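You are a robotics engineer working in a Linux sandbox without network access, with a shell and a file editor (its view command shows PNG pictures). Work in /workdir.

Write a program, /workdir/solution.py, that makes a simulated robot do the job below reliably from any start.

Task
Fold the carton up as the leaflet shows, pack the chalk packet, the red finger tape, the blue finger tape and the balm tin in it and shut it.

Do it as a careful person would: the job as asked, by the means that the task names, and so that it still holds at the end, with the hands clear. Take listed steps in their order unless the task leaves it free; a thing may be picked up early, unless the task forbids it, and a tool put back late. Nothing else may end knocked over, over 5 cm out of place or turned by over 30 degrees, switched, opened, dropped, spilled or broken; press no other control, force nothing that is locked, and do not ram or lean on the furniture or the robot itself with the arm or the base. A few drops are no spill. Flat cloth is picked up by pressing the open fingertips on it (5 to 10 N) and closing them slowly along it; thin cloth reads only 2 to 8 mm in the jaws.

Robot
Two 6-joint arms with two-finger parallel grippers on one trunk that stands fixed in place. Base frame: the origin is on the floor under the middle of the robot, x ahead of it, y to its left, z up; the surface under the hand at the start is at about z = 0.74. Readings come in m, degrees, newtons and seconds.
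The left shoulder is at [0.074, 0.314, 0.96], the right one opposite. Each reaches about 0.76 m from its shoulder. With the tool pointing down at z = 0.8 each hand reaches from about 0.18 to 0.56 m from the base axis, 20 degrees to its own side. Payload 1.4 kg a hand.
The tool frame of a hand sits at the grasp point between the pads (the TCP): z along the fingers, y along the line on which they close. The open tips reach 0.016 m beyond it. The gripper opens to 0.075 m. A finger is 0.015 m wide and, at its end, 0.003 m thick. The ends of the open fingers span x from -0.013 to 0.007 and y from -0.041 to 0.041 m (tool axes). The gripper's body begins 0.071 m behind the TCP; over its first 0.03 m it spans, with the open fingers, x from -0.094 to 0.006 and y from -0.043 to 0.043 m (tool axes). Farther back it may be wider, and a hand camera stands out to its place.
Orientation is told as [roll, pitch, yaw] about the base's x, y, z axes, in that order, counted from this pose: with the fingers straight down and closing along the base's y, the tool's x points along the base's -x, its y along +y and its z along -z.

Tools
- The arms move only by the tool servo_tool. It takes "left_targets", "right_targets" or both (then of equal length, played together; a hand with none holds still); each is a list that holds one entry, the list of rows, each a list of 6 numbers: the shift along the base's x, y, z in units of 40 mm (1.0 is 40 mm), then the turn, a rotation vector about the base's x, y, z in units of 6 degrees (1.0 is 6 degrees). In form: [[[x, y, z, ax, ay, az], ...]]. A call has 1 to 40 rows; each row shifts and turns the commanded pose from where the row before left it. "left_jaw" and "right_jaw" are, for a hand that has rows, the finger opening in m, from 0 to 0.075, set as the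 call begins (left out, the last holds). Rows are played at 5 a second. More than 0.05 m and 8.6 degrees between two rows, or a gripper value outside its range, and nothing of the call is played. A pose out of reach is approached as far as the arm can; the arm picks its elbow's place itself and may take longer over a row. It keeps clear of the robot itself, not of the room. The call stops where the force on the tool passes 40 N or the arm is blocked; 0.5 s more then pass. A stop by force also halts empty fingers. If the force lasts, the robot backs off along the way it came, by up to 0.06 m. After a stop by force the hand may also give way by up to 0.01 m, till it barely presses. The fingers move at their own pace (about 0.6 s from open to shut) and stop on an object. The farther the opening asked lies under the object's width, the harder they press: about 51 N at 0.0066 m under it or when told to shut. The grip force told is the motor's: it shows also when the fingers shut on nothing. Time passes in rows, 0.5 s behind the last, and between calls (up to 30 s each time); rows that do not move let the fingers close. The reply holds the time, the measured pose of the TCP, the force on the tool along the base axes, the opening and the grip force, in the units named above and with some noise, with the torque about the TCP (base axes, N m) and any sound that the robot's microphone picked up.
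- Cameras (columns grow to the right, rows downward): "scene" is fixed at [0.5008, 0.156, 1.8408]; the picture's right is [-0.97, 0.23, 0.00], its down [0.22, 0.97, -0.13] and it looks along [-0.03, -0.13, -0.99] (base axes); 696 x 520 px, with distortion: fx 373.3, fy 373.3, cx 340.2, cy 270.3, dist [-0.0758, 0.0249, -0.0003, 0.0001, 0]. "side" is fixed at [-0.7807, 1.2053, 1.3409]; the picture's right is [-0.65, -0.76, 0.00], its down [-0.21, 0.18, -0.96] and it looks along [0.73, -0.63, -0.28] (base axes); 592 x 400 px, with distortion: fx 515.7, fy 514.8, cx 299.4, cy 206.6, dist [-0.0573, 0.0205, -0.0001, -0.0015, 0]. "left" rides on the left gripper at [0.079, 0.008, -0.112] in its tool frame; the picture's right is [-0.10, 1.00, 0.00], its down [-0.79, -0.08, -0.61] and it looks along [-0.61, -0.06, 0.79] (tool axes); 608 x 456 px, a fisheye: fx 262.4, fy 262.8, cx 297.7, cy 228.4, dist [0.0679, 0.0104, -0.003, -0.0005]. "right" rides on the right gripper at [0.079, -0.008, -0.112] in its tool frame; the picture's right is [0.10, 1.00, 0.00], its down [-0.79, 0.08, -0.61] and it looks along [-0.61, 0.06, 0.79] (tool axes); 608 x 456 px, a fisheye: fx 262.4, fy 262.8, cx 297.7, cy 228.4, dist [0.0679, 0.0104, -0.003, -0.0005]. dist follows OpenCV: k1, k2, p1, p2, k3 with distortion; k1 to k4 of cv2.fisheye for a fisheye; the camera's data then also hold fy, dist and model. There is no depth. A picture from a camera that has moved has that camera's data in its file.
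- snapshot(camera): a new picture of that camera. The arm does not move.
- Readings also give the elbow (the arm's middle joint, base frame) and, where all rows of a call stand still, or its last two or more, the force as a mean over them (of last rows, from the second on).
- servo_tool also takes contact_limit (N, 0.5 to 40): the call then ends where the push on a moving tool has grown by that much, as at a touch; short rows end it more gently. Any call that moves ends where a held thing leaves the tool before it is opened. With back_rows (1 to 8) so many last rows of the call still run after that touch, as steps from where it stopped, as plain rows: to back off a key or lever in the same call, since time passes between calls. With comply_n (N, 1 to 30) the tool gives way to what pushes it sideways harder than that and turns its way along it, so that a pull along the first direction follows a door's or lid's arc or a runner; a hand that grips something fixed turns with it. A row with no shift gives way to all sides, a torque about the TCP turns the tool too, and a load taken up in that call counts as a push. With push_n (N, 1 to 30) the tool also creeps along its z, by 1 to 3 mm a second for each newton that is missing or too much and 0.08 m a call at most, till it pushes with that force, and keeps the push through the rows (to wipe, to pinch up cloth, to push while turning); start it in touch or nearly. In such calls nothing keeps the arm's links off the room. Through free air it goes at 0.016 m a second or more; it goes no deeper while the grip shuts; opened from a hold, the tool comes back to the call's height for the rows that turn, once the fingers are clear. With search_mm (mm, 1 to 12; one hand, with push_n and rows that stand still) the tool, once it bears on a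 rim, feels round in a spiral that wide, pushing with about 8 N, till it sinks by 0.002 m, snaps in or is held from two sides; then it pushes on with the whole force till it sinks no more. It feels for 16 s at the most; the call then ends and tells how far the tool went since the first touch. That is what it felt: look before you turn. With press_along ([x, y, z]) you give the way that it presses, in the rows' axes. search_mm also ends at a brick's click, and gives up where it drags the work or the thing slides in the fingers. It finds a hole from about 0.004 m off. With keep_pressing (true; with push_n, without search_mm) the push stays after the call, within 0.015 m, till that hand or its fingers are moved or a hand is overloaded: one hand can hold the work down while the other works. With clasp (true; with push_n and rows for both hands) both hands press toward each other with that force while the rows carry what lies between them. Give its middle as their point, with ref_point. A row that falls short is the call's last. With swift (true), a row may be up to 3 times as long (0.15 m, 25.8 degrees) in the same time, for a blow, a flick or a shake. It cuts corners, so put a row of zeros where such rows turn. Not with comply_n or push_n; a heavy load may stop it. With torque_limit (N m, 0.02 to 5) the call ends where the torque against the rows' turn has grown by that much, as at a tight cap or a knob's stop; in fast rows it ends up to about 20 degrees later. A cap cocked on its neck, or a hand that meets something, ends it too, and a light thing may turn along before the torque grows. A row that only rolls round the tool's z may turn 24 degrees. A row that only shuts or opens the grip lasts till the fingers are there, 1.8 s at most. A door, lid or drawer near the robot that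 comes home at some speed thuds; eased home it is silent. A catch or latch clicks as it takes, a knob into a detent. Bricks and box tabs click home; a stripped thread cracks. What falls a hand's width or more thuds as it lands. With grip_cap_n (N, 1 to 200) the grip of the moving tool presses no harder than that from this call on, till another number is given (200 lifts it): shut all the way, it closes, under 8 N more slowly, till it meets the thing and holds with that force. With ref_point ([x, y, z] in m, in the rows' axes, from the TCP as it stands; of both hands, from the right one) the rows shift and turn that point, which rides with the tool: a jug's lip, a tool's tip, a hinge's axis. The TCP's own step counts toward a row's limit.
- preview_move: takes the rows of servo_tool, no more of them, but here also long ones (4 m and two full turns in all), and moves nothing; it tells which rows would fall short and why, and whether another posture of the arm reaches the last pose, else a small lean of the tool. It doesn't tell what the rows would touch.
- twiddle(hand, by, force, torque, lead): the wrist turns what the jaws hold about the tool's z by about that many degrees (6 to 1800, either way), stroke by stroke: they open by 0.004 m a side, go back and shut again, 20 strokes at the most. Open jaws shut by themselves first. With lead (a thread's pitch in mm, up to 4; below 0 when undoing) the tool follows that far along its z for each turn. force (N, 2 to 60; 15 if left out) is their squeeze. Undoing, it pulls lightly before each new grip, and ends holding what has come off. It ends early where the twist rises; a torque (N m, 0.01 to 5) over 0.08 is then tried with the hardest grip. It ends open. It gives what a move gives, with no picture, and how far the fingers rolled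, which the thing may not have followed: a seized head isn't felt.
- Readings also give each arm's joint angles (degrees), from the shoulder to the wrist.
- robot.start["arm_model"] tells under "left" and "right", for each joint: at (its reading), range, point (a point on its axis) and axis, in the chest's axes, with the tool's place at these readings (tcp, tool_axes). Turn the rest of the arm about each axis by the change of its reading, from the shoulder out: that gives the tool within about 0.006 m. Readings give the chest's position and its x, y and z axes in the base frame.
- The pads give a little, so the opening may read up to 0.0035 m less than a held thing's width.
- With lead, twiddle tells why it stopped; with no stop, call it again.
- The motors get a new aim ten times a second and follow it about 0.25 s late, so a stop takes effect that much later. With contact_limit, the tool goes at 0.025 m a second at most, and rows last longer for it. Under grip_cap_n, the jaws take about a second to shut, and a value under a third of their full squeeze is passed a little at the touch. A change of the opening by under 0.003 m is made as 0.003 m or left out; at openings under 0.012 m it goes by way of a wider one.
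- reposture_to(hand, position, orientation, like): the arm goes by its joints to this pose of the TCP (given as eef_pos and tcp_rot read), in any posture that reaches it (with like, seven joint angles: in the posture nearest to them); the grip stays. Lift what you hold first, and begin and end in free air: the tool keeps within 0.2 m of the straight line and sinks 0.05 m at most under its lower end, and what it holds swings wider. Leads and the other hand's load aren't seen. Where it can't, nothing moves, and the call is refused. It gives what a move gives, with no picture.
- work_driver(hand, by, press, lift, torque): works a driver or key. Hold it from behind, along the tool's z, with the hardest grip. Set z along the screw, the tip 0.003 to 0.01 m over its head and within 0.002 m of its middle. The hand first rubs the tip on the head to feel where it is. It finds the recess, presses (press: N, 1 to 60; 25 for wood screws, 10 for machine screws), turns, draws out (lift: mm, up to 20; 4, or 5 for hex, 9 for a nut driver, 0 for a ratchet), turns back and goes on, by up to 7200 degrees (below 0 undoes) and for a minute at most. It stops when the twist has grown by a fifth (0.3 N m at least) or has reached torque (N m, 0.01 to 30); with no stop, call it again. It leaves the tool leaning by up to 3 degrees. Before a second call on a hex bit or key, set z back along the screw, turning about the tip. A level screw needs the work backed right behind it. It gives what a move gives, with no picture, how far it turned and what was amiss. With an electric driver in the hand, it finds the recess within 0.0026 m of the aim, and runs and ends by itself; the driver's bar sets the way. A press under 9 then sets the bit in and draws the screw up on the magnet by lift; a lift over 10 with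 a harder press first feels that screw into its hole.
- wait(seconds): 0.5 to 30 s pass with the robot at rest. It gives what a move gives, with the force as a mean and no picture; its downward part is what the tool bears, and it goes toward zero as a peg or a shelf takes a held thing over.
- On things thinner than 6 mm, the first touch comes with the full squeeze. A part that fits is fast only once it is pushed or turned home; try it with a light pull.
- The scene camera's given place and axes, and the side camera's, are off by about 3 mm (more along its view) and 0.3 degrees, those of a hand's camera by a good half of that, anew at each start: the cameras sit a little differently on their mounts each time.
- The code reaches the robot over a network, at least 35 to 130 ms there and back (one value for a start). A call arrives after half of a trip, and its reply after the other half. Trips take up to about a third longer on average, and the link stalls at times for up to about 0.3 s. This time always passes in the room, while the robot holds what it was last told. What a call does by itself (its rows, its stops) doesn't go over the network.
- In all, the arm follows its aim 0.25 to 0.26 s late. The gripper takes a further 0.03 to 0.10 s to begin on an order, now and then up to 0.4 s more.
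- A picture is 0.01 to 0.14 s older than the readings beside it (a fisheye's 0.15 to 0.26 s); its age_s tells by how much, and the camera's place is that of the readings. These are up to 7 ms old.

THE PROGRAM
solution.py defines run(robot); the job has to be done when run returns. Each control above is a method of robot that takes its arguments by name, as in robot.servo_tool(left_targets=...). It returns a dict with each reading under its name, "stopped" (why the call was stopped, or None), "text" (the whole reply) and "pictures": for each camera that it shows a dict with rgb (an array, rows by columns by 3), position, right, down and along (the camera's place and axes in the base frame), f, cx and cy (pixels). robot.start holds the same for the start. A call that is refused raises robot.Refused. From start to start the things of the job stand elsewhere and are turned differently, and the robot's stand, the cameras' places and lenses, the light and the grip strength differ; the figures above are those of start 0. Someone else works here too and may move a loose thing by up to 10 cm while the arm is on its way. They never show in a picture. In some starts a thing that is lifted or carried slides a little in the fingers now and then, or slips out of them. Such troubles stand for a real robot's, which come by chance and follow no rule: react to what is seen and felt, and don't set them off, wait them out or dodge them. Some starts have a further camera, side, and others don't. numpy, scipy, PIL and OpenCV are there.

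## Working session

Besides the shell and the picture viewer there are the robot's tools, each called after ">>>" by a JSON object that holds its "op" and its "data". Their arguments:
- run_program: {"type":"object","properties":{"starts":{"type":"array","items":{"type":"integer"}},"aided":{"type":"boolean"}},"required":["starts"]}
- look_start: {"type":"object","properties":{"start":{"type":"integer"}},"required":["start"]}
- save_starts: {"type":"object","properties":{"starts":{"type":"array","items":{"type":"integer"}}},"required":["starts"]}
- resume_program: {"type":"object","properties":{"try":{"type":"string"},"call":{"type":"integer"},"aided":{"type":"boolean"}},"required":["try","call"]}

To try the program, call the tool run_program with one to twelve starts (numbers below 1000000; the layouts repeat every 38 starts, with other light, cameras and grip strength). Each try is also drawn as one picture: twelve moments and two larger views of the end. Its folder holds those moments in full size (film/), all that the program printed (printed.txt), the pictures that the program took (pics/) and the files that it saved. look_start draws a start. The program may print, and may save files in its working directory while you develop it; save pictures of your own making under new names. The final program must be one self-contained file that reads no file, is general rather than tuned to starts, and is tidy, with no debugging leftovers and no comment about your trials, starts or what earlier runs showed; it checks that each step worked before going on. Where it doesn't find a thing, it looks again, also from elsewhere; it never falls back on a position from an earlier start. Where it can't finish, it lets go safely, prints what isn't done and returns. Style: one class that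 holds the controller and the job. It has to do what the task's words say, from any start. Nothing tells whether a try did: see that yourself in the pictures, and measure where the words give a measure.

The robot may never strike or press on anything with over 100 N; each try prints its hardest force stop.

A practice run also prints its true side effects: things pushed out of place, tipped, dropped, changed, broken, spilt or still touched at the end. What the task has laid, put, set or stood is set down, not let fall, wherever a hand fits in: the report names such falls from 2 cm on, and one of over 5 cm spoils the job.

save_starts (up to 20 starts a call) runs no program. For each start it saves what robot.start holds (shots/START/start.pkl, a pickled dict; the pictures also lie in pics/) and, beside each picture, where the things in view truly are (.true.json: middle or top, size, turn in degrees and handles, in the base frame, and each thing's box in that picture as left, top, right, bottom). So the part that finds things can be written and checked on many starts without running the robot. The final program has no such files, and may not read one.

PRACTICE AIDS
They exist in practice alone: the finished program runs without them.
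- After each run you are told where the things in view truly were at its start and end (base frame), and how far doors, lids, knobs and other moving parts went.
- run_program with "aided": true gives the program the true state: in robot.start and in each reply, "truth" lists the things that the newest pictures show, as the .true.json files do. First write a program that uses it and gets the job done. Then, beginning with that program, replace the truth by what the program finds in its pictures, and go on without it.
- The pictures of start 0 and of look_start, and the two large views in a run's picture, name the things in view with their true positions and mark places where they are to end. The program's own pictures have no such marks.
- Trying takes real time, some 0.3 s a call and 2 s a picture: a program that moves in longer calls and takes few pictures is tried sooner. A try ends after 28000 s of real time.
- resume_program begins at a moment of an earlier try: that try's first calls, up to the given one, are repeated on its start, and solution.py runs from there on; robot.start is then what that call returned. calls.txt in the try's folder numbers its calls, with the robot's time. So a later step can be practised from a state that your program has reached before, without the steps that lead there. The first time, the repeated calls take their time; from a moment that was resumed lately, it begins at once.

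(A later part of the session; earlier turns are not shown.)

>>> {"op": "run_program", "data": {"starts": [300,301,302,303,304,305,306,307,308,309], "aided": false}}

```text
start 300: the program ran to its end; ended at 1909 s after 1724 calls; force stops 0; side effects: none; picture: runs/150_start300/film.png
truly, at the start (base frame, m): carton middle [0.502, 0.021, 0.741], turned 163.0 degrees; chalk packet middle [0.565, 0.425, 0.752], turned -29.0 degrees; carton inside top [0.502, 0.019, 0.743], turned 163.0 degrees; finger tape middle [0.44, 0.276, 0.75], turned 155.0 degrees; finger tape middle [0.527, -0.408, 0.75], turned -83.0 degrees; balm tin middle [0.611, -0.361, 0.75], turned -164.0 degrees; carton right side middle [0.386, 0.056, 0.741], turned to 0.0 degrees (shut 90.0, open 0.0); carton right lid wing middle [0.335, -0.149, 0.741], turned to 0.0 degrees (shut 90.0, open 0.0); carton right front ear middle [0.418, 0.159, 0.741], turned to -0.0 degrees (shut 90.0, open 0.0); carton right back ear middle [0.356, -0.045, 0.741], turned to 0.0 degrees (shut 90.0, open 0.0); carton lid middle [0.442, -0.178, 0.741], turned to -0.0 degrees (shut 90.0, open 0.0); carton lid flap middle [0.414, -0.27, 0.741], turned to 0.0 degrees (shut 90.0, open 0.0); carton back wall middle [0.471, -0.081, 0.741], turned to -0.0 degrees (shut 90.0, open 0.0); carton front wall middle [0.533, 0.122, 0.741], turned to -0.0 degrees (shut 90.0, open 0.0); carton wall top middle [0.541, 0.149, 0.741], turned to -0.0 degrees (shut 90.0, open 0.0); carton inner wall middle [0.549, 0.175, 0.741], turned to -0.0 degrees (shut 90.0, open 0.0)
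truly, at the end (base frame, m): carton middle [0.42, 0.054, 0.741], turned 180.0 degrees; chalk packet middle [0.379, 0.026, 0.755], turned 1.0 degrees; carton inside top [0.42, 0.052, 0.743], turned 180.0 degrees; finger tape middle [0.466, 0.026, 0.753], turned 70.0 degrees; balm tin middle [0.459, 0.095, 0.753], turned -67.0 degrees; carton right front ear middle [0.353, 0.132, 0.766], turned to 89.6 degrees (shut 90.0, open 0.0); carton wall top middle [0.42, 0.132, 0.791], turned to 88.9 degrees (shut 90.0, open 0.0); carton front wall middle [0.42, 0.135, 0.766], turned to 89.4 degrees (shut 90.0, open 0.0); carton inner wall middle [0.42, 0.128, 0.767], turned to 90.3 degrees (shut 90.0, open 0.0); carton lid flap middle [0.42, 0.124, 0.766], turned to 85.5 degrees (shut 90.0, open 0.0); carton right side middle [0.323, 0.054, 0.766], turned to 90.0 degrees (shut 90.0, open 0.0); carton left front ear middle [0.488, 0.132, 0.766], turned to 89.6 degrees (shut 90.0, open 0.0); carton right lid wing middle [0.328, 0.05, 0.769], turned to 89.8 degrees (shut 90.0, open 0.0); carton lid middle [0.42, 0.047, 0.788], turned to 94.1 degrees (shut 90.0, open 0.0); carton right back ear middle [0.35, -0.024, 0.766], turned to 89.4 degrees (shut 90.0, open 0.0); carton back wall middle [0.419, -0.029, 0.766], turned to 87.5 degrees (shut 90.0, open 0.0)
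truly, parts that move: carton right side turns from 90 (shut) to 0 (open) degrees: 0 at the start, 0 to 158.6 on the way, 90 at the end; carton right lid wing turns from 90 (shut) to 0 (open) degrees: 0 at the start, 0 to 172 on the way, 89.8 at the end; carton right front ear turns from 90 (shut) to 0 (open) degrees: -0 at the start, -71.4 to 165.9 on the way, 89.6 at the end; carton right back ear turns from 90 (shut) to 0 (open) degrees: 0 at the start, -71.3 to 162.8 on the way, 89.4 at the end; carton lid turns from 90 (shut) to 0 (open) degrees: -0 at the start, -2.2 to 94.9 on the way, 94.1 at the end; carton lid flap turns from 90 (shut) to 0 (open) degrees: 0 at the start, 0 to 111.7 on the way, 85.5 at the end; carton back wall turns from 90 (shut) to 0 (open) degrees: -0 at the start, -0.1 to 90.5 on the way, 87.5 at the end; carton front wall turns from 90 (shut) to 0 (open) degrees: -0 at the start, -0.1 to 90.9 on the way, 89.4 at the end
Trying again: the right hand cannot reach [ 0.532 -0.132  0.743]

start 301: the program ran to its end; ended at 1555 s after 1428 calls; force stops 0; side effects: none; picture: runs/150_start301/film.png
truly, at the start (base frame, m): carton middle [0.439, 0.134, 0.741], turned -180.0 degrees; chalk packet middle [0.459, 0.399, 0.752], turned 58.0 degrees; carton inside top [0.439, 0.133, 0.743], turned -180.0 degrees; finger tape middle [0.362, 0.501, 0.75], turned 177.0 degrees; finger tape middle [0.577, -0.361, 0.75], turned -14.0 degrees; balm tin middle [0.629, -0.209, 0.75], turned 49.0 degrees; carton right front ear middle [0.318, 0.241, 0.741], turned to -0.0 degrees (shut 90.0, open 0.0); carton inner wall middle [0.438, 0.296, 0.741], turned to 0.0 degrees (shut 90.0, open 0.0); carton wall top middle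 [0.438, 0.269, 0.741], turned to -0.0 degrees (shut 90.0, open 0.0); carton front wall middle [0.439, 0.241, 0.741], turned to -0.0 degrees (shut 90.0, open 0.0); carton right side middle [0.318, 0.134, 0.741], turned to 0.0 degrees (shut 90.0, open 0.0); carton left front ear middle [0.56, 0.243, 0.741], turned to -0.0 degrees (shut 90.0, open 0.0); carton left side middle [0.56, 0.135, 0.741], turned to 0.0 degrees (shut 90.0, open 0.0); carton right back ear middle [0.319, 0.028, 0.741], turned to 0.0 degrees (shut 90.0, open 0.0); carton back wall middle [0.44, 0.028, 0.741], turned to -0.0 degrees (shut 90.0, open 0.0); wrist wrap pack middle [0.67, 0.4, 0.79], turned -90.0 degrees
truly, at the end (base frame, m): carton middle [0.386, 0.048, 0.741], turned 179.0 degrees; chalk packet middle [0.344, 0.02, 0.755], turned -1.0 degrees; carton inside top [0.386, 0.046, 0.743], turned 179.0 degrees; finger tape middle [0.428, 0.022, 0.753], turned 54.0 degrees; finger tape middle [0.343, 0.083, 0.753], turned 80.0 degrees; balm tin middle [0.423, 0.082, 0.753], turned 129.0 degrees; carton lid flap middle [0.384, -0.203, 0.871], turned to 58.6 degrees (shut 90.0, open 0.0); carton right lid wing middle [0.292, -0.131, 0.827], turned to 90.2 degrees (shut 90.0, open 0.0); carton right front ear middle [0.32, 0.127, 0.766], turned to 89.6 degrees (shut 90.0, open 0.0); carton lid middle [0.384, -0.139, 0.81], turned to -1.5 degrees (shut 90.0, open 0.0); carton wall top middle [0.387, 0.126, 0.791], turned to 89.0 degrees (shut 90.0, open 0.0); carton front wall middle [0.387, 0.13, 0.766], turned to 89.4 degrees (shut 90.0, open 0.0); carton inner wall middle [0.387, 0.122, 0.767], turned to 90.2 degrees (shut 90.0, open 0.0); carton left lid wing middle [0.475, -0.133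, 0.827], turned to 93.6 degrees (shut 90.0, open 0.0); carton left front ear middle [0.454, 0.126, 0.766], turned to 89.6 degrees (shut 90.0, open 0.0); carton right side middle [0.289, 0.049, 0.766], turned to 89.8 degrees (shut 90.0, open 0.0)
truly, parts that move: carton right front ear turns from 90 (shut) to 0 (open) degrees: -0 at the start, -71.2 to 163.7 on the way, 89.6 at the end; carton inner wall turns from 90 (shut) to 0 (open) degrees: 0 at the start, -0.2 to 110.6 on the way, 90.2 at the end; carton wall top turns from 90 (shut) to 0 (open) degrees: -0 at the start, -0 to 97.1 on the way, 89 at the end; carton front wall turns from 90 (shut) to 0 (open) degrees: -0 at the start, -0.2 to 91.3 on the way, 89.4 at the end; carton right side turns from 90 (shut) to 0 (open) degrees: 0 at the start, 0 to 158.5 on the way, 89.8 at the end; carton left front ear turns from 90 (shut) to 0 (open) degrees: -0 at the start, -36.8 to 166.1 on the way, 89.6 at the end; carton left side turns from 90 (shut) to 0 (open) degrees: 0 at the start, 0 to 148.6 on the way, 89.8 at the end; carton right back ear turns from 90 (shut) to 0 (open) degrees: 0 at the start, -71.2 to 162.9 on the way, 85.2 at the end
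Trying again: the work is too far for the left hand
Trying again: the work is too far for the left hand
Trying again: the work is too far for the left hand
Trying again: the work is too far for the left hand
Trying again: the work is too far for the left hand
Gave up: the lid does not stay shut. Not done: shutting the lid

start 302: the program ran to its end; ended at 1725 s after 1614 calls; force stops 0; side effects: none; picture: runs/150_start302/film.png
truly, at the start (base frame, m): carton middle [0.464, 0.007, 0.741], turned 43.0 degrees; chalk packet middle [0.576, 0.49, 0.752], turned 35.0 degrees; carton inside top [0.463, 0.008, 0.743], turned 43.0 degrees; finger tape middle [0.54, 0.32, 0.75], turned -134.0 degrees; finger tape middle [0.408, -0.228, 0.75], turned -29.0 degrees; balm tin middle [0.522, -0.442, 0.75], turned -62.0 degrees; carton lid flap middle [0.258, 0.23, 0.741], turned to -0.0 degrees (shut 90.0, open 0.0); carton right lid wing middle [0.403, 0.237, 0.741], turned to 0.0 degrees (shut 90.0, open 0.0); carton left front ear middle [0.448, -0.154, 0.741], turned to -0.0 degrees (shut 90.0, open 0.0); carton lid middle [0.324, 0.159, 0.741], turned to -0.0 degrees (shut 90.0, open 0.0); carton left side middle [0.375, -0.076, 0.741], turned to 0.0 degrees (shut 90.0, open 0.0)
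truly, at the end (base frame, m): carton middle [0.417, -0.075, 0.741], turned 1.0 degrees; chalk packet middle [0.374, -0.109, 0.755], turned -1.0 degrees; carton inside top [0.417, -0.073, 0.743], turned 1.0 degrees; finger tape middle [0.459, -0.11, 0.753], turned 122.0 degrees; finger tape middle [0.376, -0.039, 0.753], turned 49.0 degrees; balm tin middle [0.455, -0.043, 0.753], turned 48.0 degrees; carton left front ear middle [0.351, -0.155, 0.766], turned to 89.6 degrees (shut 90.0, open 0.0); carton wall top middle [0.418, -0.153, 0.791], turned to 89.0 degrees (shut 90.0, open 0.0); carton front wall middle [0.419, -0.157, 0.766], turned to 89.4 degrees (shut 90.0, open 0.0); carton inner wall middle [0.418, -0.15, 0.767], turned to 90.2 degrees (shut 90.0, open 0.0); carton lid flap middle [0.418, -0.145, 0.764], turned to 84.8 degrees (shut 90.0, open 0.0); carton left side middle [0.321, -0.077, 0.766], turned to 90.2 degrees (shut 90.0, open 0.0); carton right front ear middle [0.486, -0.152, 0.766], turned to 89.6 degrees (shut 90.0, open 0.0); carton left lid wing middle [0.325, -0.072, 0.768], turned to 90.6 degrees (shut 90.0, open 0.0); carton lid middle [0.417, -0.068, 0.787], turned to 94.8 degrees (shut 90.0, open 0.0); carton right lid wing middle [0.508, -0.068, 0.768], turned to 94.0 degrees (shut 90.0, open 0.0)
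truly, parts that move: carton lid flap turns from 90 (shut) to 0 (open) degrees: -0 at the start, -0 to 114.7 on the way, 84.8 at the end; carton right lid wing turns from 90 (shut) to 0 (open) degrees: 0 at the start, 0 to 172 on the way, 94 at the end; carton left front ear turns from 90 (shut) to 0 (open) degrees: -0 at the start, -69.2 to 165.5 on the way, 89.6 at the end; carton lid turns from 90 (shut) to 0 (open) degrees: -0 at the start, -2.7 to 94.9 on the way, 94.8 at the end; carton left side turns from 90 (shut) to 0 (open) degrees: 0 at the start, 0 to 158 on the way, 90.2 at the end; carton left lid wing turns from 90 (shut) to 0 (open) degrees: 0 at the start, 0 to 172 on the way, 90.6 at the end; carton back wall turns from 90 (shut) to 0 (open) degrees: -0 at the start, -0.1 to 90.5 on the way, 87.6 at the end; carton left back ear turns from 90 (shut) to 0 (open) degrees: 0 at the start, -69.2 to 163.9 on the way, 89.5 at the end

start 303: the program ran to its end; ended at 2024 s after 1912 calls; force stops 0; side effects: none; picture: runs/150_start303/film.png
truly, at the start (base frame, m): carton middle [0.514, 0.051, 0.741], turned 148.0 degrees; chalk packet middle [0.718, 0.278, 0.752], turned -12.0 degrees; carton inside top [0.513, 0.05, 0.743], turned 148.0 degrees; finger tape middle [0.608, 0.305, 0.75], turned 66.0 degrees; finger tape middle [0.657, -0.414, 0.75], turned 23.0 degrees; balm tin middle [0.423, -0.341, 0.75], turned 50.0 degrees; carton right lid wing middle [0.309, -0.07, 0.741], turned to 0.0 degrees (shut 90.0, open 0.0); carton lid flap middle [0.355, -0.207, 0.741], turned to 0.0 degrees (shut 90.0, open 0.0); carton lid middle [0.405, -0.125, 0.741], turned to -0.0 degrees (shut 90.0, open 0.0); carton right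 back ear middle [0.356, 0.025, 0.741], turned to 0.0 degrees (shut 90.0, open 0.0); carton back wall middle [0.458, -0.039, 0.741], turned to -0.0 degrees (shut 90.0, open 0.0); carton left lid wing middle [0.498, -0.186, 0.741], turned to 0.0 degrees (shut 90.0, open 0.0); carton left back ear middle [0.561, -0.102, 0.741], turned to 0.0 degrees (shut 90.0, open 0.0); carton right side middle [0.411, 0.115, 0.741], turned to 0.0 degrees (shut 90.0, open 0.0); carton left side middle [0.617, -0.013, 0.741], turned to 0.0 degrees (shut 90.0, open 0.0); carton right front ear middle [0.468, 0.206, 0.741], turned to -0.0 degrees (shut 90.0, open 0.0)
truly, at the end (base frame, m): carton middle [0.422, 0.056, 0.741], turned 179.0 degrees; chalk packet middle [0.378, 0.027, 0.755], turned -1.0 degrees; carton inside top [0.422, 0.054, 0.743], turned 179.0 degrees; finger tape middle [0.462, 0.023, 0.753], turned -25.0 degrees; finger tape middle [0.385, 0.099, 0.753], turned 122.0 degrees; balm tin middle [0.46, 0.085, 0.753], turned 145.0 degrees; carton right front ear middle [0.356, 0.136, 0.766], turned to 89.6 degrees (shut 90.0, open 0.0); carton wall top middle [0.423, 0.134, 0.791], turned to 89.2 degrees (shut 90.0, open 0.0); carton front wall middle [0.423, 0.138, 0.766], turned to 89.4 degrees (shut 90.0, open 0.0); carton inner wall middle [0.423, 0.13, 0.767], turned to 90.0 degrees (shut 90.0, open 0.0); carton right lid wing middle [0.327, -0.049, 0.86], turned to 90.0 degrees (shut 90.0, open 0.0); carton lid middle [0.419, -0.069, 0.854], turned to 33.8 degrees (shut 90.0, open 0.0); carton lid flap middle [0.419, -0.065, 0.944], turned to 53.7 degrees (shut 90.0, open 0.0); carton right side middle [0.325, 0.058, 0.766], turned to 90.2 degrees (shut 90.0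, open 0.0); carton left front ear middle [0.491, 0.133, 0.766], turned to 89.6 degrees (shut 90.0, open 0.0); carton right back ear middle [0.351, -0.022, 0.766], turned to 87.0 degrees (shut 90.0, open 0.0)
truly, parts that move: carton right lid wing turns from 90 (shut) to 0 (open) degrees: 0 at the start, 0 to 172 on the way, 90 at the end; carton lid flap turns from 90 (shut) to 0 (open) degrees: 0 at the start, 0 to 108.4 on the way, 53.7 at the end; carton lid turns from 90 (shut) to 0 (open) degrees: -0 at the start, -1.4 to 51.6 on the way, 33.8 at the end; carton right back ear turns from 90 (shut) to 0 (open) degrees: 0 at the start, -68.7 to 163.8 on the way, 87 at the end; carton back wall turns from 90 (shut) to 0 (open) degrees: -0 at the start, -0.1 to 90.7 on the way, 48.2 at the end; carton left lid wing turns from 90 (shut) to 0 (open) degrees: 0 at the start, 0 to 172 on the way, 76.7 at the end; carton left back ear turns from 90 (shut) to 0 (open) degrees: 0 at the start, -30.1 to 166.7 on the way, 88.6 at the end; carton right side turns from 90 (shut) to 0 (open) degrees: 0 at the start, 0 to 157.9 on the way, 90.2 at the end
Trying again: the lid is caught
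Trying again: the lid is caught
Trying again: the lid is caught
Trying again: the lid is caught
Trying again: the lid is caught
Gave up: the lid does not stay shut. Not done: shutting the lid

start 304: the program ran to its end; ended at 1642 s after 1548 calls; force stops 0; side effects: none; picture: runs/150_start304/film.png
truly, at the start (base frame, m): carton middle [0.447, 0.143, 0.741], turned -174.0 degrees; chalk packet middle [0.545, 0.516, 0.752], turned -51.0 degrees; carton inside top [0.447, 0.142, 0.743], turned -174.0 degrees; finger tape middle [0.627, 0.326, 0.75], turned 27.0 degrees; finger tape middle [0.407, -0.302, 0.75], turned -177.0 degrees; balm tin middle [0.553, -0.268, 0.75], turned -18.0 degrees; carton right lid wing middle [0.357, -0.077, 0.741], turned to 0.0 degrees (shut 90.0, open 0.0); carton right back ear middle [0.337, 0.026, 0.741], turned to 0.0 degrees (shut 90.0, open 0.0); carton lid middle [0.467, -0.063, 0.741], turned to 0.0 degrees (shut 90.0, open 0.0); carton right side middle [0.327, 0.132, 0.741], turned to 0.0 degrees (shut 90.0, open 0.0); carton back wall middle [0.458, 0.038, 0.741], turned to -0.0 degrees (shut 90.0, open 0.0); carton lid flap middle [0.477, -0.159, 0.741], turned to 0.0 degrees (shut 90.0, open 0.0); carton right front ear middle [0.316, 0.239, 0.741], turned to -0.0 degrees (shut 90.0, open 0.0); carton left lid wing middle [0.578, -0.055, 0.741], turned to 0.0 degrees (shut 90.0, open 0.0); carton inner wall middle [0.432, 0.304, 0.741], turned to 0.0 degrees (shut 90.0, open 0.0); carton left back ear middle [0.578, 0.05, 0.741], turned to 0.0 degrees (shut 90.0, open 0.0)
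truly, at the end (base frame, m): carton middle [0.423, 0.087, 0.741], turned -179.0 degrees; chalk packet middle [0.38, 0.059, 0.755], turned 1.0 degrees; carton inside top [0.423, 0.086, 0.743], turned -179.0 degrees; finger tape middle [0.467, 0.061, 0.753], turned -64.0 degrees; finger tape middle [0.384, 0.125, 0.753], turned -83.0 degrees; balm tin middle [0.461, 0.118, 0.753], turned 77.0 degrees; carton right front ear middle [0.355, 0.164, 0.766], turned to 89.6 degrees (shut 90.0, open 0.0); carton wall top middle [0.421, 0.166, 0.791], turned to 89.4 degrees (shut 90.0, open 0.0); carton front wall middle [0.421, 0.169, 0.766], turned to 89.4 degrees (shut 90.0, open 0.0); carton inner wall middle [0.421, 0.162, 0.766], turned to 89.8 degrees (shut 90.0, open 0.0); carton lid flap middle [0.422, 0.157, 0.764], turned to 84.8 degrees (shut 90.0, open 0.0); carton right side middle [0.327, 0.085, 0.766], turned to 90.9 degrees (shut 90.0, open 0.0); carton right lid wing middle [0.332, 0.08, 0.768], turned to 90.5 degrees (shut 90.0, open 0.0); carton left front ear middle [0.489, 0.167, 0.766], turned to 89.6 degrees (shut 90.0, open 0.0); carton lid middle [0.423, 0.08, 0.787], turned to 94.9 degrees (shut 90.0, open 0.0); carton left lid wing middle [0.514, 0.085, 0.768], turned to 93.5 degrees (shut 90.0, open 0.0)
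truly, parts that move: carton right lid wing turns from 90 (shut) to 0 (open) degrees: 0 at the start, 0 to 172 on the way, 90.5 at the end; carton right back ear turns from 90 (shut) to 0 (open) degrees: 0 at the start, -60.4 to 163.3 on the way, 89.6 at the end; carton lid turns from 90 (shut) to 0 (open) degrees: 0 at the start, -4.5 to 94.9 on the way, 94.9 at the end; carton right side turns from 90 (shut) to 0 (open) degrees: 0 at the start, 0 to 155.3 on the way, 90.9 at the end; carton back wall turns from 90 (shut) to 0 (open) degrees: -0 at the start, -0.1 to 90.5 on the way, 87.6 at the end; carton lid flap turns from 90 (shut) to 0 (open) degrees: 0 at the start, 0 to 111.2 on the way, 84.8 at the end; carton right front ear turns from 90 (shut) to 0 (open) degrees: -0 at the start, -60.4 to 165.7 on the way, 89.6 at the end; carton left lid wing turns from 90 (shut) to 0 (open) degrees: 0 at the start, 0 to 172 on the way, 93.5 at the end

start 305: the program ran to its end; ended at 1557 s after 1516 calls; force stops 0; side effects: none; picture: runs/150_start305/film.png
truly, at the start (base frame, m): carton middle [0.377, 0.118, 0.741], turned -174.0 degrees; chalk packet middle [0.356, 0.427, 0.752], turned 0.0 degrees; carton inside top [0.378, 0.116, 0.743], turned -174.0 degrees; finger tape middle [0.598, 0.365, 0.75], turned 120.0 degrees; finger tape middle [0.313, -0.38, 0.75], turned -115.0 degrees; balm tin middle [0.492, -0.286, 0.75], turned -161.0 degrees; carton right lid wing middle [0.288, -0.103, 0.741], turned to 0.0 degrees (shut 90.0, open 0.0); carton right back ear middle [0.268, 0.0, 0.741], turned to 0.0 degrees (shut 90.0, open 0.0); carton wall top middle [0.364, 0.251, 0.741], turned to -0.0 degrees (shut 90.0, open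 0.0); carton front wall middle [0.367, 0.223, 0.741], turned to -0.0 degrees (shut 90.0, open 0.0); carton inner wall middle [0.361, 0.278, 0.741], turned to -0.0 degrees (shut 90.0, open 0.0); carton right front ear middle [0.246, 0.212, 0.741], turned to -0.0 degrees (shut 90.0, open 0.0); carton lid middle [0.398, -0.089, 0.741], turned to 0.0 degrees (shut 90.0, open 0.0); carton back wall middle [0.388, 0.012, 0.741], turned to -0.0 degrees (shut 90.0, open 0.0); carton right side middle [0.257, 0.105, 0.741], turned to 0.0 degrees (shut 90.0, open 0.0); carton lid flap middle [0.408, -0.185, 0.741], turned to 0.0 degrees (shut 90.0, open 0.0)
truly, at the end (base frame, m): carton middle [0.411, 0.049, 0.741], turned 179.0 degrees; chalk packet middle [0.369, 0.019, 0.755], turned -1.0 degrees; carton inside top [0.411, 0.047, 0.743], turned 179.0 degrees; finger tape middle [0.454, 0.02, 0.753], turned 50.0 degrees; finger tape middle [0.372, 0.091, 0.753], turned -16.0 degrees; balm tin middle [0.451, 0.079, 0.753], turned -76.0 degrees; carton right front ear middle [0.345, 0.129, 0.766], turned to 89.6 degrees (shut 90.0, open 0.0); carton wall top middle [0.412, 0.128, 0.79], turned to 93.2 degrees (shut 90.0, open 0.0); carton front wall middle [0.412, 0.131, 0.766], turned to 89.4 degrees (shut 90.0, open 0.0); carton inner wall middle [0.412, 0.124, 0.766], turned to 86.0 degrees (shut 90.0, open 0.0); carton lid flap middle [0.412, 0.119, 0.767], turned to 85.9 degrees (shut 90.0, open 0.0); carton left front ear middle [0.479, 0.126, 0.766], turned to 89.6 degrees (shut 90.0, open 0.0); carton right side middle [0.314, 0.051, 0.766], turned to 90.2 degrees (shut 90.0, open 0.0); carton right lid wing middle [0.319, 0.046, 0.77], turned to 89.9 degrees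 (shut 90.0, open 0.0); carton lid middle [0.411, 0.042, 0.789], turned to 93.8 degrees (shut 90.0, open 0.0); carton right back ear middle [0.34, -0.028, 0.766], turned to 89.6 degrees (shut 90.0, open 0.0)
truly, parts that move: carton right lid wing turns from 90 (shut) to 0 (open) degrees: 0 at the start, 0 to 172 on the way, 89.9 at the end; carton right back ear turns from 90 (shut) to 0 (open) degrees: 0 at the start, -70.9 to 171.5 on the way, 89.6 at the end; carton wall top turns from 90 (shut) to 0 (open) degrees: -0 at the start, -0 to 97.7 on the way, 93.2 at the end; carton front wall turns from 90 (shut) to 0 (open) degrees: -0 at the start, -0.1 to 90.8 on the way, 89.4 at the end; carton inner wall turns from 90 (shut) to 0 (open) degrees: -0 at the start, -0.2 to 109.9 on the way, 86 at the end; carton right front ear turns from 90 (shut) to 0 (open) degrees: -0 at the start, -71 to 164.9 on the way, 89.6 at the end; carton lid turns from 90 (shut) to 0 (open) degrees: 0 at the start, -3 to 93.8 on the way, 93.8 at the end; carton back wall turns from 90 (shut) to 0 (open) degrees: -0 at the start, -0.1 to 90.6 on the way, 87.1 at the end

start 306: the program ran to its end; ended at 1589 s after 1527 calls; force stops 2, the hardest at 40 N; side effects: none; picture: runs/150_start306/film.png
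truly, at the start (base frame, m): carton middle [0.508, 0.018, 0.741], turned -179.0 degrees; chalk packet middle [0.564, 0.353, 0.752], turned -125.0 degrees; carton inside top [0.508, 0.017, 0.743], turned -179.0 degrees; finger tape middle [0.425, 0.311, 0.75], turned 126.0 degrees; finger tape middle [0.577, -0.363, 0.75], turned -135.0 degrees; balm tin middle [0.399, -0.423, 0.75], turned 108.0 degrees; carton right front ear middle [0.384, 0.123, 0.741], turned to -0.0 degrees (shut 90.0, open 0.0); carton right back ear middle [0.389, -0.09, 0.741], turned to 0.0 degrees (shut 90.0, open 0.0); carton right side middle [0.387, 0.016, 0.741], turned to 0.0 degrees (shut 90.0, open 0.0); carton right lid wing middle [0.402, -0.194, 0.741], turned to 0.0 degrees (shut 90.0, open 0.0); carton front wall middle [0.505, 0.125, 0.741], turned to -0.0 degrees (shut 90.0, open 0.0); carton wall top middle [0.505, 0.153, 0.741], turned to -0.0 degrees (shut 90.0, open 0.0); carton inner wall middle [0.504, 0.18, 0.741], turned to -0.0 degrees (shut 90.0, open 0.0); carton back wall middle [0.51, -0.088, 0.741], turned to -0.0 degrees (shut 90.0, open 0.0); carton lid middle [0.513, -0.189, 0.741], turned to 0.0 degrees (shut 90.0, open 0.0); carton lid flap middle [0.515, -0.285, 0.741], turned to 0.0 degrees (shut 90.0, open 0.0)
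truly, at the end (base frame, m): carton middle [0.411, 0.091, 0.741], turned -179.0 degrees; chalk packet middle [0.37, 0.065, 0.755], turned -179.0 degrees; carton inside top [0.411, 0.089, 0.743], turned -179.0 degrees; finger tape middle [0.457, 0.065, 0.753], turned 36.0 degrees; finger tape middle [0.374, 0.129, 0.753], turned -38.0 degrees; balm tin middle [0.455, 0.129, 0.753], turned -167.0 degrees; carton right front ear middle [0.343, 0.168, 0.766], turned to 89.6 degrees (shut 90.0, open 0.0); carton wall top middle [0.41, 0.17, 0.791], turned to 89.1 degrees (shut 90.0, open 0.0); carton front wall middle [0.41, 0.173, 0.766], turned to 89.4 degrees (shut 90.0, open 0.0); carton inner wall middle [0.41, 0.166, 0.767], turned to 90.1 degrees (shut 90.0, open 0.0); carton lid flap middle [0.41, 0.161, 0.766], turned to 85.7 degrees (shut 90.0, open 0.0); carton left front ear middle [0.477, 0.17, 0.766], turned to 89.6 degrees (shut 90.0, open 0.0); carton right side middle [0.315, 0.089, 0.766], turned to 89.7 degrees (shut 90.0, open 0.0); carton right lid wing middle [0.319, 0.085, 0.77], turned to 90.2 degrees (shut 90.0, open 0.0); carton lid middle [0.411, 0.084, 0.788], turned to 94.0 degrees (shut 90.0, open 0.0); carton left lid wing middle [0.502, 0.088, 0.77], turned to 93.7 degrees (shut 90.0, open 0.0)
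truly, parts that move: carton right front ear turns from 90 (shut) to 0 (open) degrees: -0 at the start, -69 to 165.9 on the way, 89.6 at the end; carton right back ear turns from 90 (shut) to 0 (open) degrees: 0 at the start, -69 to 163.2 on the way, 89.4 at the end; carton right side turns from 90 (shut) to 0 (open) degrees: 0 at the start, 0 to 157.9 on the way, 89.7 at the end; carton right lid wing turns from 90 (shut) to 0 (open) degrees: 0 at the start, 0 to 172 on the way, 90.2 at the end; carton front wall turns from 90 (shut) to 0 (open) degrees: -0 at the start, -0.1 to 90.8 on the way, 89.4 at the end; carton wall top turns from 90 (shut) to 0 (open) degrees: -0 at the start, -0 to 97.2 on the way, 89.1 at the end; carton inner wall turns from 90 (shut) to 0 (open) degrees: -0 at the start, -0.1 to 110.4 on the way, 90.1 at the end; carton back wall turns from 90 (shut) to 0 (open) degrees: -0 at the start, -0.1 to 90.5 on the way, 87.5 at the end
Trying again: stopped in row 27 (left hand): the force on the tool passed its limit at 40 N (the readings are from after the stop); the commanded pose is now the measured one
Trying again: stopped in row 27 (left hand): the force on the tool passed its limit at 40 N (the readings are from after the stop); the commanded pose is now the measured one

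start 307: the program ran to its end; ended at 1632 s after 1545 calls; force stops 0; side effects: none; picture: runs/150_start307/film.png
truly, at the start (base frame, m): carton middle [0.509, 0.025, 0.741], turned -169.0 degrees; chalk packet middle [0.579, 0.352, 0.752], turned 166.0 degrees; carton inside top [0.509, 0.024, 0.743], turned -169.0 degrees; finger tape middle [0.4, 0.263, 0.75], turned 5.0 degrees; finger tape middle [0.611, -0.366, 0.75], turned 78.0 degrees; balm tin middle [0.42, -0.334, 0.75], turned 133.0 degrees; carton right front ear middle [0.37, 0.109, 0.741], turned to -0.0 degrees (shut 90.0, open 0.0); carton inner wall middle [0.479, 0.184, 0.741], turned to 0.0 degrees (shut 90.0, open 0.0); carton wall top middle [0.484, 0.157, 0.741], turned to -0.0 degrees (shut 90.0, open 0.0); carton front wall middle [0.489, 0.13, 0.741], turned to -0.0 degrees (shut 90.0, open 0.0); carton right back ear middle [0.41, -0.101, 0.741], turned to 0.0 degrees (shut 90.0, open 0.0); carton right side middle [0.39, 0.003, 0.741], turned to 0.0 degrees (shut 90.0, open 0.0); carton right lid wing middle [0.439, -0.202, 0.741], turned to 0.0 degrees (shut 90.0, open 0.0); carton left front ear middle [0.608, 0.153, 0.741], turned to -0.0 degrees (shut 90.0, open 0.0); carton back wall middle [0.529, -0.079, 0.741], turned to -0.0 degrees (shut 90.0, open 0.0); carton lid middle [0.547, -0.178, 0.741], turned to 0.0 degrees (shut 90.0, open 0.0)
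truly, at the end (base frame, m): carton middle [0.419, 0.072, 0.741], turned 179.0 degrees; chalk packet middle [0.379, 0.045, 0.755], turned 179.0 degrees; carton inside top [0.419, 0.07, 0.743], turned 179.0 degrees; finger tape middle [0.466, 0.045, 0.753], turned -79.0 degrees; finger tape middle [0.379, 0.11, 0.753], turned 174.0 degrees; balm tin middle [0.459, 0.105, 0.753], turned -133.0 degrees; carton right front ear middle [0.354, 0.152, 0.766], turned to 89.6 degrees (shut 90.0, open 0.0); carton wall top middle [0.421, 0.151, 0.791], turned to 89.0 degrees (shut 90.0, open 0.0); carton front wall middle [0.421, 0.154, 0.766], turned to 89.4 degrees (shut 90.0, open 0.0); carton inner wall middle [0.421, 0.147, 0.767], turned to 90.1 degrees (shut 90.0, open 0.0); carton lid flap middle [0.421, 0.142, 0.764], turned to 84.9 degrees (shut 90.0, open 0.0); carton right side middle [0.323, 0.074, 0.766], turned to 89.9 degrees (shut 90.0, open 0.0); carton right lid wing middle [0.327, 0.07, 0.768], turned to 90.3 degrees (shut 90.0, open 0.0); carton left front ear middle [0.488, 0.149, 0.766], turned to 89.6 degrees (shut 90.0, open 0.0); carton lid middle [0.419, 0.065, 0.787], turned to 94.7 degrees (shut 90.0, open 0.0); carton right back ear middle [0.348, -0.005, 0.766], turned to 89.4 degrees (shut 90.0, open 0.0)
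truly, parts that move: carton right front ear turns from 90 (shut) to 0 (open) degrees: -0 at the start, -69.9 to 165.3 on the way, 89.6 at the end; carton inner wall turns from 90 (shut) to 0 (open) degrees: 0 at the start, -0.1 to 109.4 on the way, 90.1 at the end; carton wall top turns from 90 (shut) to 0 (open) degrees: -0 at the start, -0 to 98 on the way, 89 at the end; carton front wall turns from 90 (shut) to 0 (open) degrees: -0 at the start, -0.1 to 90.7 on the way, 89.4 at the end; carton right back ear turns from 90 (shut) to 0 (open) degrees: 0 at the start, -69.9 to 163.2 on the way, 89.4 at the end; carton right side turns from 90 (shut) to 0 (open) degrees: 0 at the start, 0 to 158.1 on the way, 89.9 at the end; carton right lid wing turns from 90 (shut) to 0 (open) degrees: 0 at the start, 0 to 172 on the way, 90.3 at the end; carton left front ear turns from 90 (shut) to 0 (open) degrees: -0 at the start, -33.5 to 166.6 on the way, 89.6 at the end

start 308: the program ran to its end; ended at 1723 s after 1547 calls; force stops 0; side effects: none; picture: runs/150_start308/film.png
truly, at the start (base frame, m): carton middle [0.32, 0.057, 0.741], turned -21.0 degrees; chalk packet middle [0.251, 0.404, 0.752], turned 102.0 degrees; carton inside top [0.321, 0.059, 0.743], turned -21.0 degrees; finger tape middle [0.37, 0.428, 0.75], turned -145.0 degrees; finger tape middle [0.35, -0.219, 0.75], turned 111.0 degrees; balm tin middle [0.452, -0.323, 0.75], turned 29.0 degrees; carton wall top middle [0.271, -0.067, 0.741], turned to -0.0 degrees (shut 90.0, open 0.0); carton front wall middle [0.281, -0.041, 0.741], turned to -0.0 degrees (shut 90.0, open 0.0); carton inner wall middle [0.261, -0.093, 0.741], turned to 0.0 degrees (shut 90.0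, open 0.0); carton left front ear middle [0.168, 0.002, 0.741], turned to -0.0 degrees (shut 90.0, open 0.0); carton right front ear middle [0.394, -0.087, 0.741], turned to -0.0 degrees (shut 90.0, open 0.0); carton left lid wing middle [0.294, 0.294, 0.741], turned to 0.0 degrees (shut 90.0, open 0.0); carton lid middle [0.396, 0.25, 0.741], turned to 0.0 degrees (shut 90.0, open 0.0); carton left back ear middle [0.246, 0.2, 0.741], turned to 0.0 degrees (shut 90.0, open 0.0); carton back wall middle [0.359, 0.156, 0.741], turned to -0.0 degrees (shut 90.0, open 0.0); carton left side middle [0.208, 0.102, 0.741], turned to 0.0 degrees (shut 90.0, open 0.0)
truly, at the end (base frame, m): carton middle [0.392, -0.087, 0.741], turned -1.0 degrees; chalk packet middle [0.351, -0.12, 0.755], turned -1.0 degrees; carton inside top [0.392, -0.085, 0.743], turned -1.0 degrees; finger tape middle [0.439, -0.126, 0.753], turned 126.0 degrees; finger tape middle [0.352, -0.051, 0.753], turned -176.0 degrees; balm tin middle [0.433, -0.054, 0.753], turned 120.0 degrees; carton left front ear middle [0.323, -0.164, 0.766], turned to 89.6 degrees (shut 90.0, open 0.0); carton wall top middle [0.391, -0.165, 0.791], turned to 88.8 degrees (shut 90.0, open 0.0); carton front wall middle [0.391, -0.169, 0.766], turned to 89.4 degrees (shut 90.0, open 0.0); carton inner wall middle [0.391, -0.161, 0.767], turned to 90.6 degrees (shut 90.0, open 0.0); carton lid flap middle [0.391, -0.157, 0.764], turned to 84.7 degrees (shut 90.0, open 0.0); carton right front ear middle [0.458, -0.166, 0.766], turned to 89.6 degrees (shut 90.0, open 0.0); carton left side middle [0.295, -0.085, 0.766], turned to 90.1 degrees (shut 90.0, open 0.0); carton left lid wing middle [0.3, -0.081, 0.768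], turned to 90.5 degrees (shut 90.0, open 0.0); carton lid middle [0.392, -0.08, 0.787], turned to 94.9 degrees (shut 90.0, open 0.0); wrist wrap pack middle [0.62, 0.35, 0.79], turned -90.0 degrees
truly, parts that move: carton wall top turns from 90 (shut) to 0 (open) degrees: -0 at the start, -0 to 97.9 on the way, 88.8 at the end; carton front wall turns from 90 (shut) to 0 (open) degrees: -0 at the start, -0.1 to 90.8 on the way, 89.4 at the end; carton inner wall turns from 90 (shut) to 0 (open) degrees: 0 at the start, 0 to 109.8 on the way, 90.6 at the end; carton left front ear turns from 90 (shut) to 0 (open) degrees: -0 at the start, -69.4 to 165.4 on the way, 89.6 at the end; carton right front ear turns from 90 (shut) to 0 (open) degrees: -0 at the start, -28.8 to 164.7 on the way, 89.6 at the end; carton left lid wing turns from 90 (shut) to 0 (open) degrees: 0 at the start, 0 to 172 on the way, 90.5 at the end; carton lid turns from 90 (shut) to 0 (open) degrees: 0 at the start, -7.4 to 94.9 on the way, 94.9 at the end; carton left back ear turns from 90 (shut) to 0 (open) degrees: 0 at the start, -69.4 to 163.6 on the way, 89.4 at the end

start 309: the program ran to its end; ended at 1715 s after 1545 calls; force stops 0; side effects: none; picture: runs/150_start309/film.png
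truly, at the start (base frame, m): carton middle [0.452, 0.094, 0.741], turned 153.0 degrees; chalk packet middle [0.544, 0.345, 0.752], turned 175.0 degrees; carton inside top [0.451, 0.093, 0.743], turned 153.0 degrees; finger tape middle [0.403, 0.393, 0.75], turned 125.0 degrees; finger tape middle [0.755, -0.293, 0.75], turned -107.0 degrees; balm tin middle [0.596, -0.27, 0.75], turned 83.0 degrees; carton right lid wing middle [0.258, -0.044, 0.741], turned to 0.0 degrees (shut 90.0, open 0.0); carton lid middle [0.359, -0.091, 0.741], turned to -0.0 degrees (shut 90.0, open 0.0); carton right back ear middle [0.296, 0.054, 0.741], turned to 0.0 degrees (shut 90.0, open 0.0); carton lid flap middle [0.316, -0.177, 0.741], turned to 0.0 degrees (shut 90.0, open 0.0); carton back wall middle [0.404, -0.001, 0.741], turned to -0.0 degrees (shut 90.0, open 0.0); carton right side middle [0.343, 0.148, 0.741], turned to 0.0 degrees (shut 90.0, open 0.0); carton left lid wing middle [0.457, -0.144, 0.741], turned to 0.0 degrees (shut 90.0, open 0.0); carton right front ear middle [0.391, 0.244, 0.741], turned to -0.0 degrees (shut 90.0, open 0.0); carton left back ear middle [0.512, -0.054, 0.741], turned to 0.0 degrees (shut 90.0, open 0.0); carton front wall middle [0.499, 0.189, 0.741], turned to -0.0 degrees (shut 90.0, open 0.0)
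truly, at the end (base frame, m): carton middle [0.426, 0.077, 0.741], turned -178.0 degrees; chalk packet middle [0.383, 0.047, 0.755], turned -178.0 degrees; carton inside top [0.426, 0.075, 0.743], turned -178.0 degrees; finger tape middle [0.472, 0.048, 0.753], turned 20.0 degrees; finger tape middle [0.391, 0.115, 0.753], turned -16.0 degrees; balm tin middle [0.471, 0.113, 0.753], turned 145.0 degrees; carton right front ear middle [0.357, 0.153, 0.766], turned to 89.6 degrees (shut 90.0, open 0.0); carton wall top middle [0.424, 0.155, 0.79], turned to 93.5 degrees (shut 90.0, open 0.0); carton front wall middle [0.423, 0.159, 0.766], turned to 89.4 degrees (shut 90.0, open 0.0); carton inner wall middle [0.424, 0.151, 0.766], turned to 85.7 degrees (shut 90.0, open 0.0); carton lid flap middle [0.424, 0.147, 0.766], turned to 85.5 degrees (shut 90.0, open 0.0); carton right side middle [0.329, 0.074, 0.766], turned to 90.3 degrees (shut 90.0, open 0.0); carton left front ear middle [0.491, 0.157, 0.766], turned to 89.6 degrees (shut 90.0, open 0.0); carton right lid wing middle [0.334, 0.07, 0.769], turned to 90.9 degrees (shut 90.0, open 0.0); carton lid middle [0.426, 0.07, 0.788], turned to 94.2 degrees (shut 90.0, open 0.0); carton left lid wing middle [0.516, 0.075, 0.769], turned to 95.7 degrees (shut 90.0, open 0.0)
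truly, parts that move: carton right lid wing turns from 90 (shut) to 0 (open) degrees: 0 at the start, 0 to 172 on the way, 90.9 at the end; carton lid turns from 90 (shut) to 0 (open) degrees: -0 at the start, -3.5 to 94.9 on the way, 94.2 at the end; carton right back ear turns from 90 (shut) to 0 (open) degrees: 0 at the start, -71 to 164.1 on the way, 89.5 at the end; carton lid flap turns from 90 (shut) to 0 (open) degrees: 0 at the start, 0 to 114.5 on the way, 85.5 at the end; carton back wall turns from 90 (shut) to 0 (open) degrees: -0 at the start, -0.1 to 90.5 on the way, 90 at the end; carton right side turns from 90 (shut) to 0 (open) degrees: 0 at the start, 0 to 158.5 on the way, 90.3 at the end; carton left lid wing turns from 90 (shut) to 0 (open) degrees: 0 at the start, 0 to 172 on the way, 95.7 at the end; carton right front ear turns from 90 (shut) to 0 (open) degrees: -0 at the start, -71 to 166 on the way, 89.6 at the end
```

```bash
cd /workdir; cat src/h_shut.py
```

```text
    # ------------------------------------------------------------------ shutting

    def shut(self):
        unsure = {}

        def look():
            self.withdraw(self.back)
            turn = slant(self.robotward, 5, self.lidward, 35)
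            self.inside = self.peer(self.front, Way(self.at(0.05 * self.near, -0.1, 0.13), turn), unsure)

        def closed():
            return self.folds["back wall"] + self.folds["lid"]

        def covered():
            top = np.array([[self.at(x, y, 0.05) for x in np.arange(-0.08, 0.08, 0.004)] for y in np.arange(-0.07, 0.07, 0.004)])
            return likeness(read(self.inside, project(self.inside, top)), "blue").mean() < 0.01

        def act(_):
            unsure.update({"back wall": (32, 92), "lid": (0, 96)})
            if closed() < 158:
                self.close_lid()
            self.press_lid()
            self.folds.update({"back wall": 88, "lid": 94, "flap": 85})

        self.persist("the lid does not stay shut", look, lambda: closed() > 176 and covered(), act, 5)

    def close_lid(self):
        """The back hand folds the lid over between its fingers; the front one leads the flap in behind the wall."""
        front, back, lidward = self.front, self.back, self.lidward

        def pushing(wall, lid, distance, tilt):
            at, inward = self.on_lid(wall, lid, distance)
            turn = slant(self.robotward, 0, -lidward, tilt)
            return Way(at, turn, spot=finger(turn, -lidward, JAW + 0.002)), inward

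        def backing(wall, opening=0, tilt=56):
            turn, inward = slant(self.robotward, 0, -lidward, tilt), rising(lidward, wall + 90)
            at = self.at(0, 0.0815, CARD / 2) + rising(lidward, wall) * 0.038 - inward * 0.003
            return Way(at, turn, spot=finger(turn, lidward, opening + 0.002)), inward

        def guiding(y, z):
            return Way(self.at(0, y, z), slant(self.robotward, 0, lidward, 17))

        wall, lid = self.folds["back wall"], self.folds["lid"]
        self.hold(front, (-0.055 * self.near, -0.079, 0.053), 55, 20, inward=3)
        if lid < 25:
            opening, steps = JAW, [pushing(angle, 5, 0.125, 45) for angle in (wall, 55, 70, 80, 90) if angle >= wall]
            steps += [pushing(90, *step) for step in ((20, 0.12, 45), (34, 0.11, 39), (44, 0.085, 32), (52, 0.066, 29))]
        else:       # a lid that is bent already would catch its wings behind the ears, so the wall itself is pushed up
            opening, steps = 0, [backing(angle) for angle in np.linspace(wall, 87, 5)]
        first = steps[0][0]
        self.travel(back, first._replace(at=first.at + lidward * 0.06), opening)
        self.move({back: first})
        force = self.lead(back, steps[1:], 1.5, 7 if opening else 5, slack=0.004)
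        if not opening:
            for opening, tilt, share in (0.025, 56, 0.8), (0.05, 56, 0.7), (JAW, 54, 0.7), (JAW, 42, 0.4):
                self.move({back: backing(87, opening, tilt)[0]._replace(force=-share * force * lidward)}, jaws={back: opening})
            force = 1.5
        steps = [pushing(90, 60, 0.064, 33)] + [pushing(90, 64.5, 0.064, 32)] * 3
        force = self.lead(back, steps, force, 8, slack=0.003)
        way, inward = steps[-1]
        if (way.at - self.place_of(back, way.spot)) @ inward > 0.011:
            raise Fault("the lid is caught")
        post = raised(self.aim(front), 0)
        self.move({front: [post, post._replace(at=post.at - lidward * 0.04 + UP * 0.012), guiding(-0.115, 0.078)]}, step=0.01)
        push = self.lead(front, [(guiding(y, z), lidward) for y, z in (
            (-0.098, 0.078), (-0.09, 0.075), (-0.082, 0.071), (-0.076, 0.068), (-0.07, 0.066))], 0, 6, slack=0.002)
        for lid, z in (68, 0.058), (71, 0.055), (76, 0.055), (80, 0.055):
            self.move({front: guiding(-0.07, z)._replace(force=lidward * push)}, step=0.005)
            force = self.lead(back, [pushing(90, lid, 0.064, 32)], force, 14, slack=0.002)
        self.move({front: [guiding(-0.07, 0.06), guiding(-0.12, 0.065), guiding(-0.15, 0.09)]}, step=0.01)
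        self.rise(back, TABLE + 0.085)
        self.folds.update({"back wall": 88, "lid": 84})

    def press_lid(self):
        """Press the lid home near its front edge."""
        hand, turn = self.back, slant(self.robotward, 0, -self.lidward, 25)
        self.withdraw(self.front)
        self.travel(hand, Way(self.at(0, -0.035, 0.055 + 0.12 * cos(self.folds["lid"] - 4)), turn), 0)
        self.move({hand: Way(self.at(0, -0.035, 0.053), turn, -8 * UP)}, step=0.006)
        self.rise(hand, TABLE + 0.12)


def run(robot):
    CartonPacker(robot).work()
```

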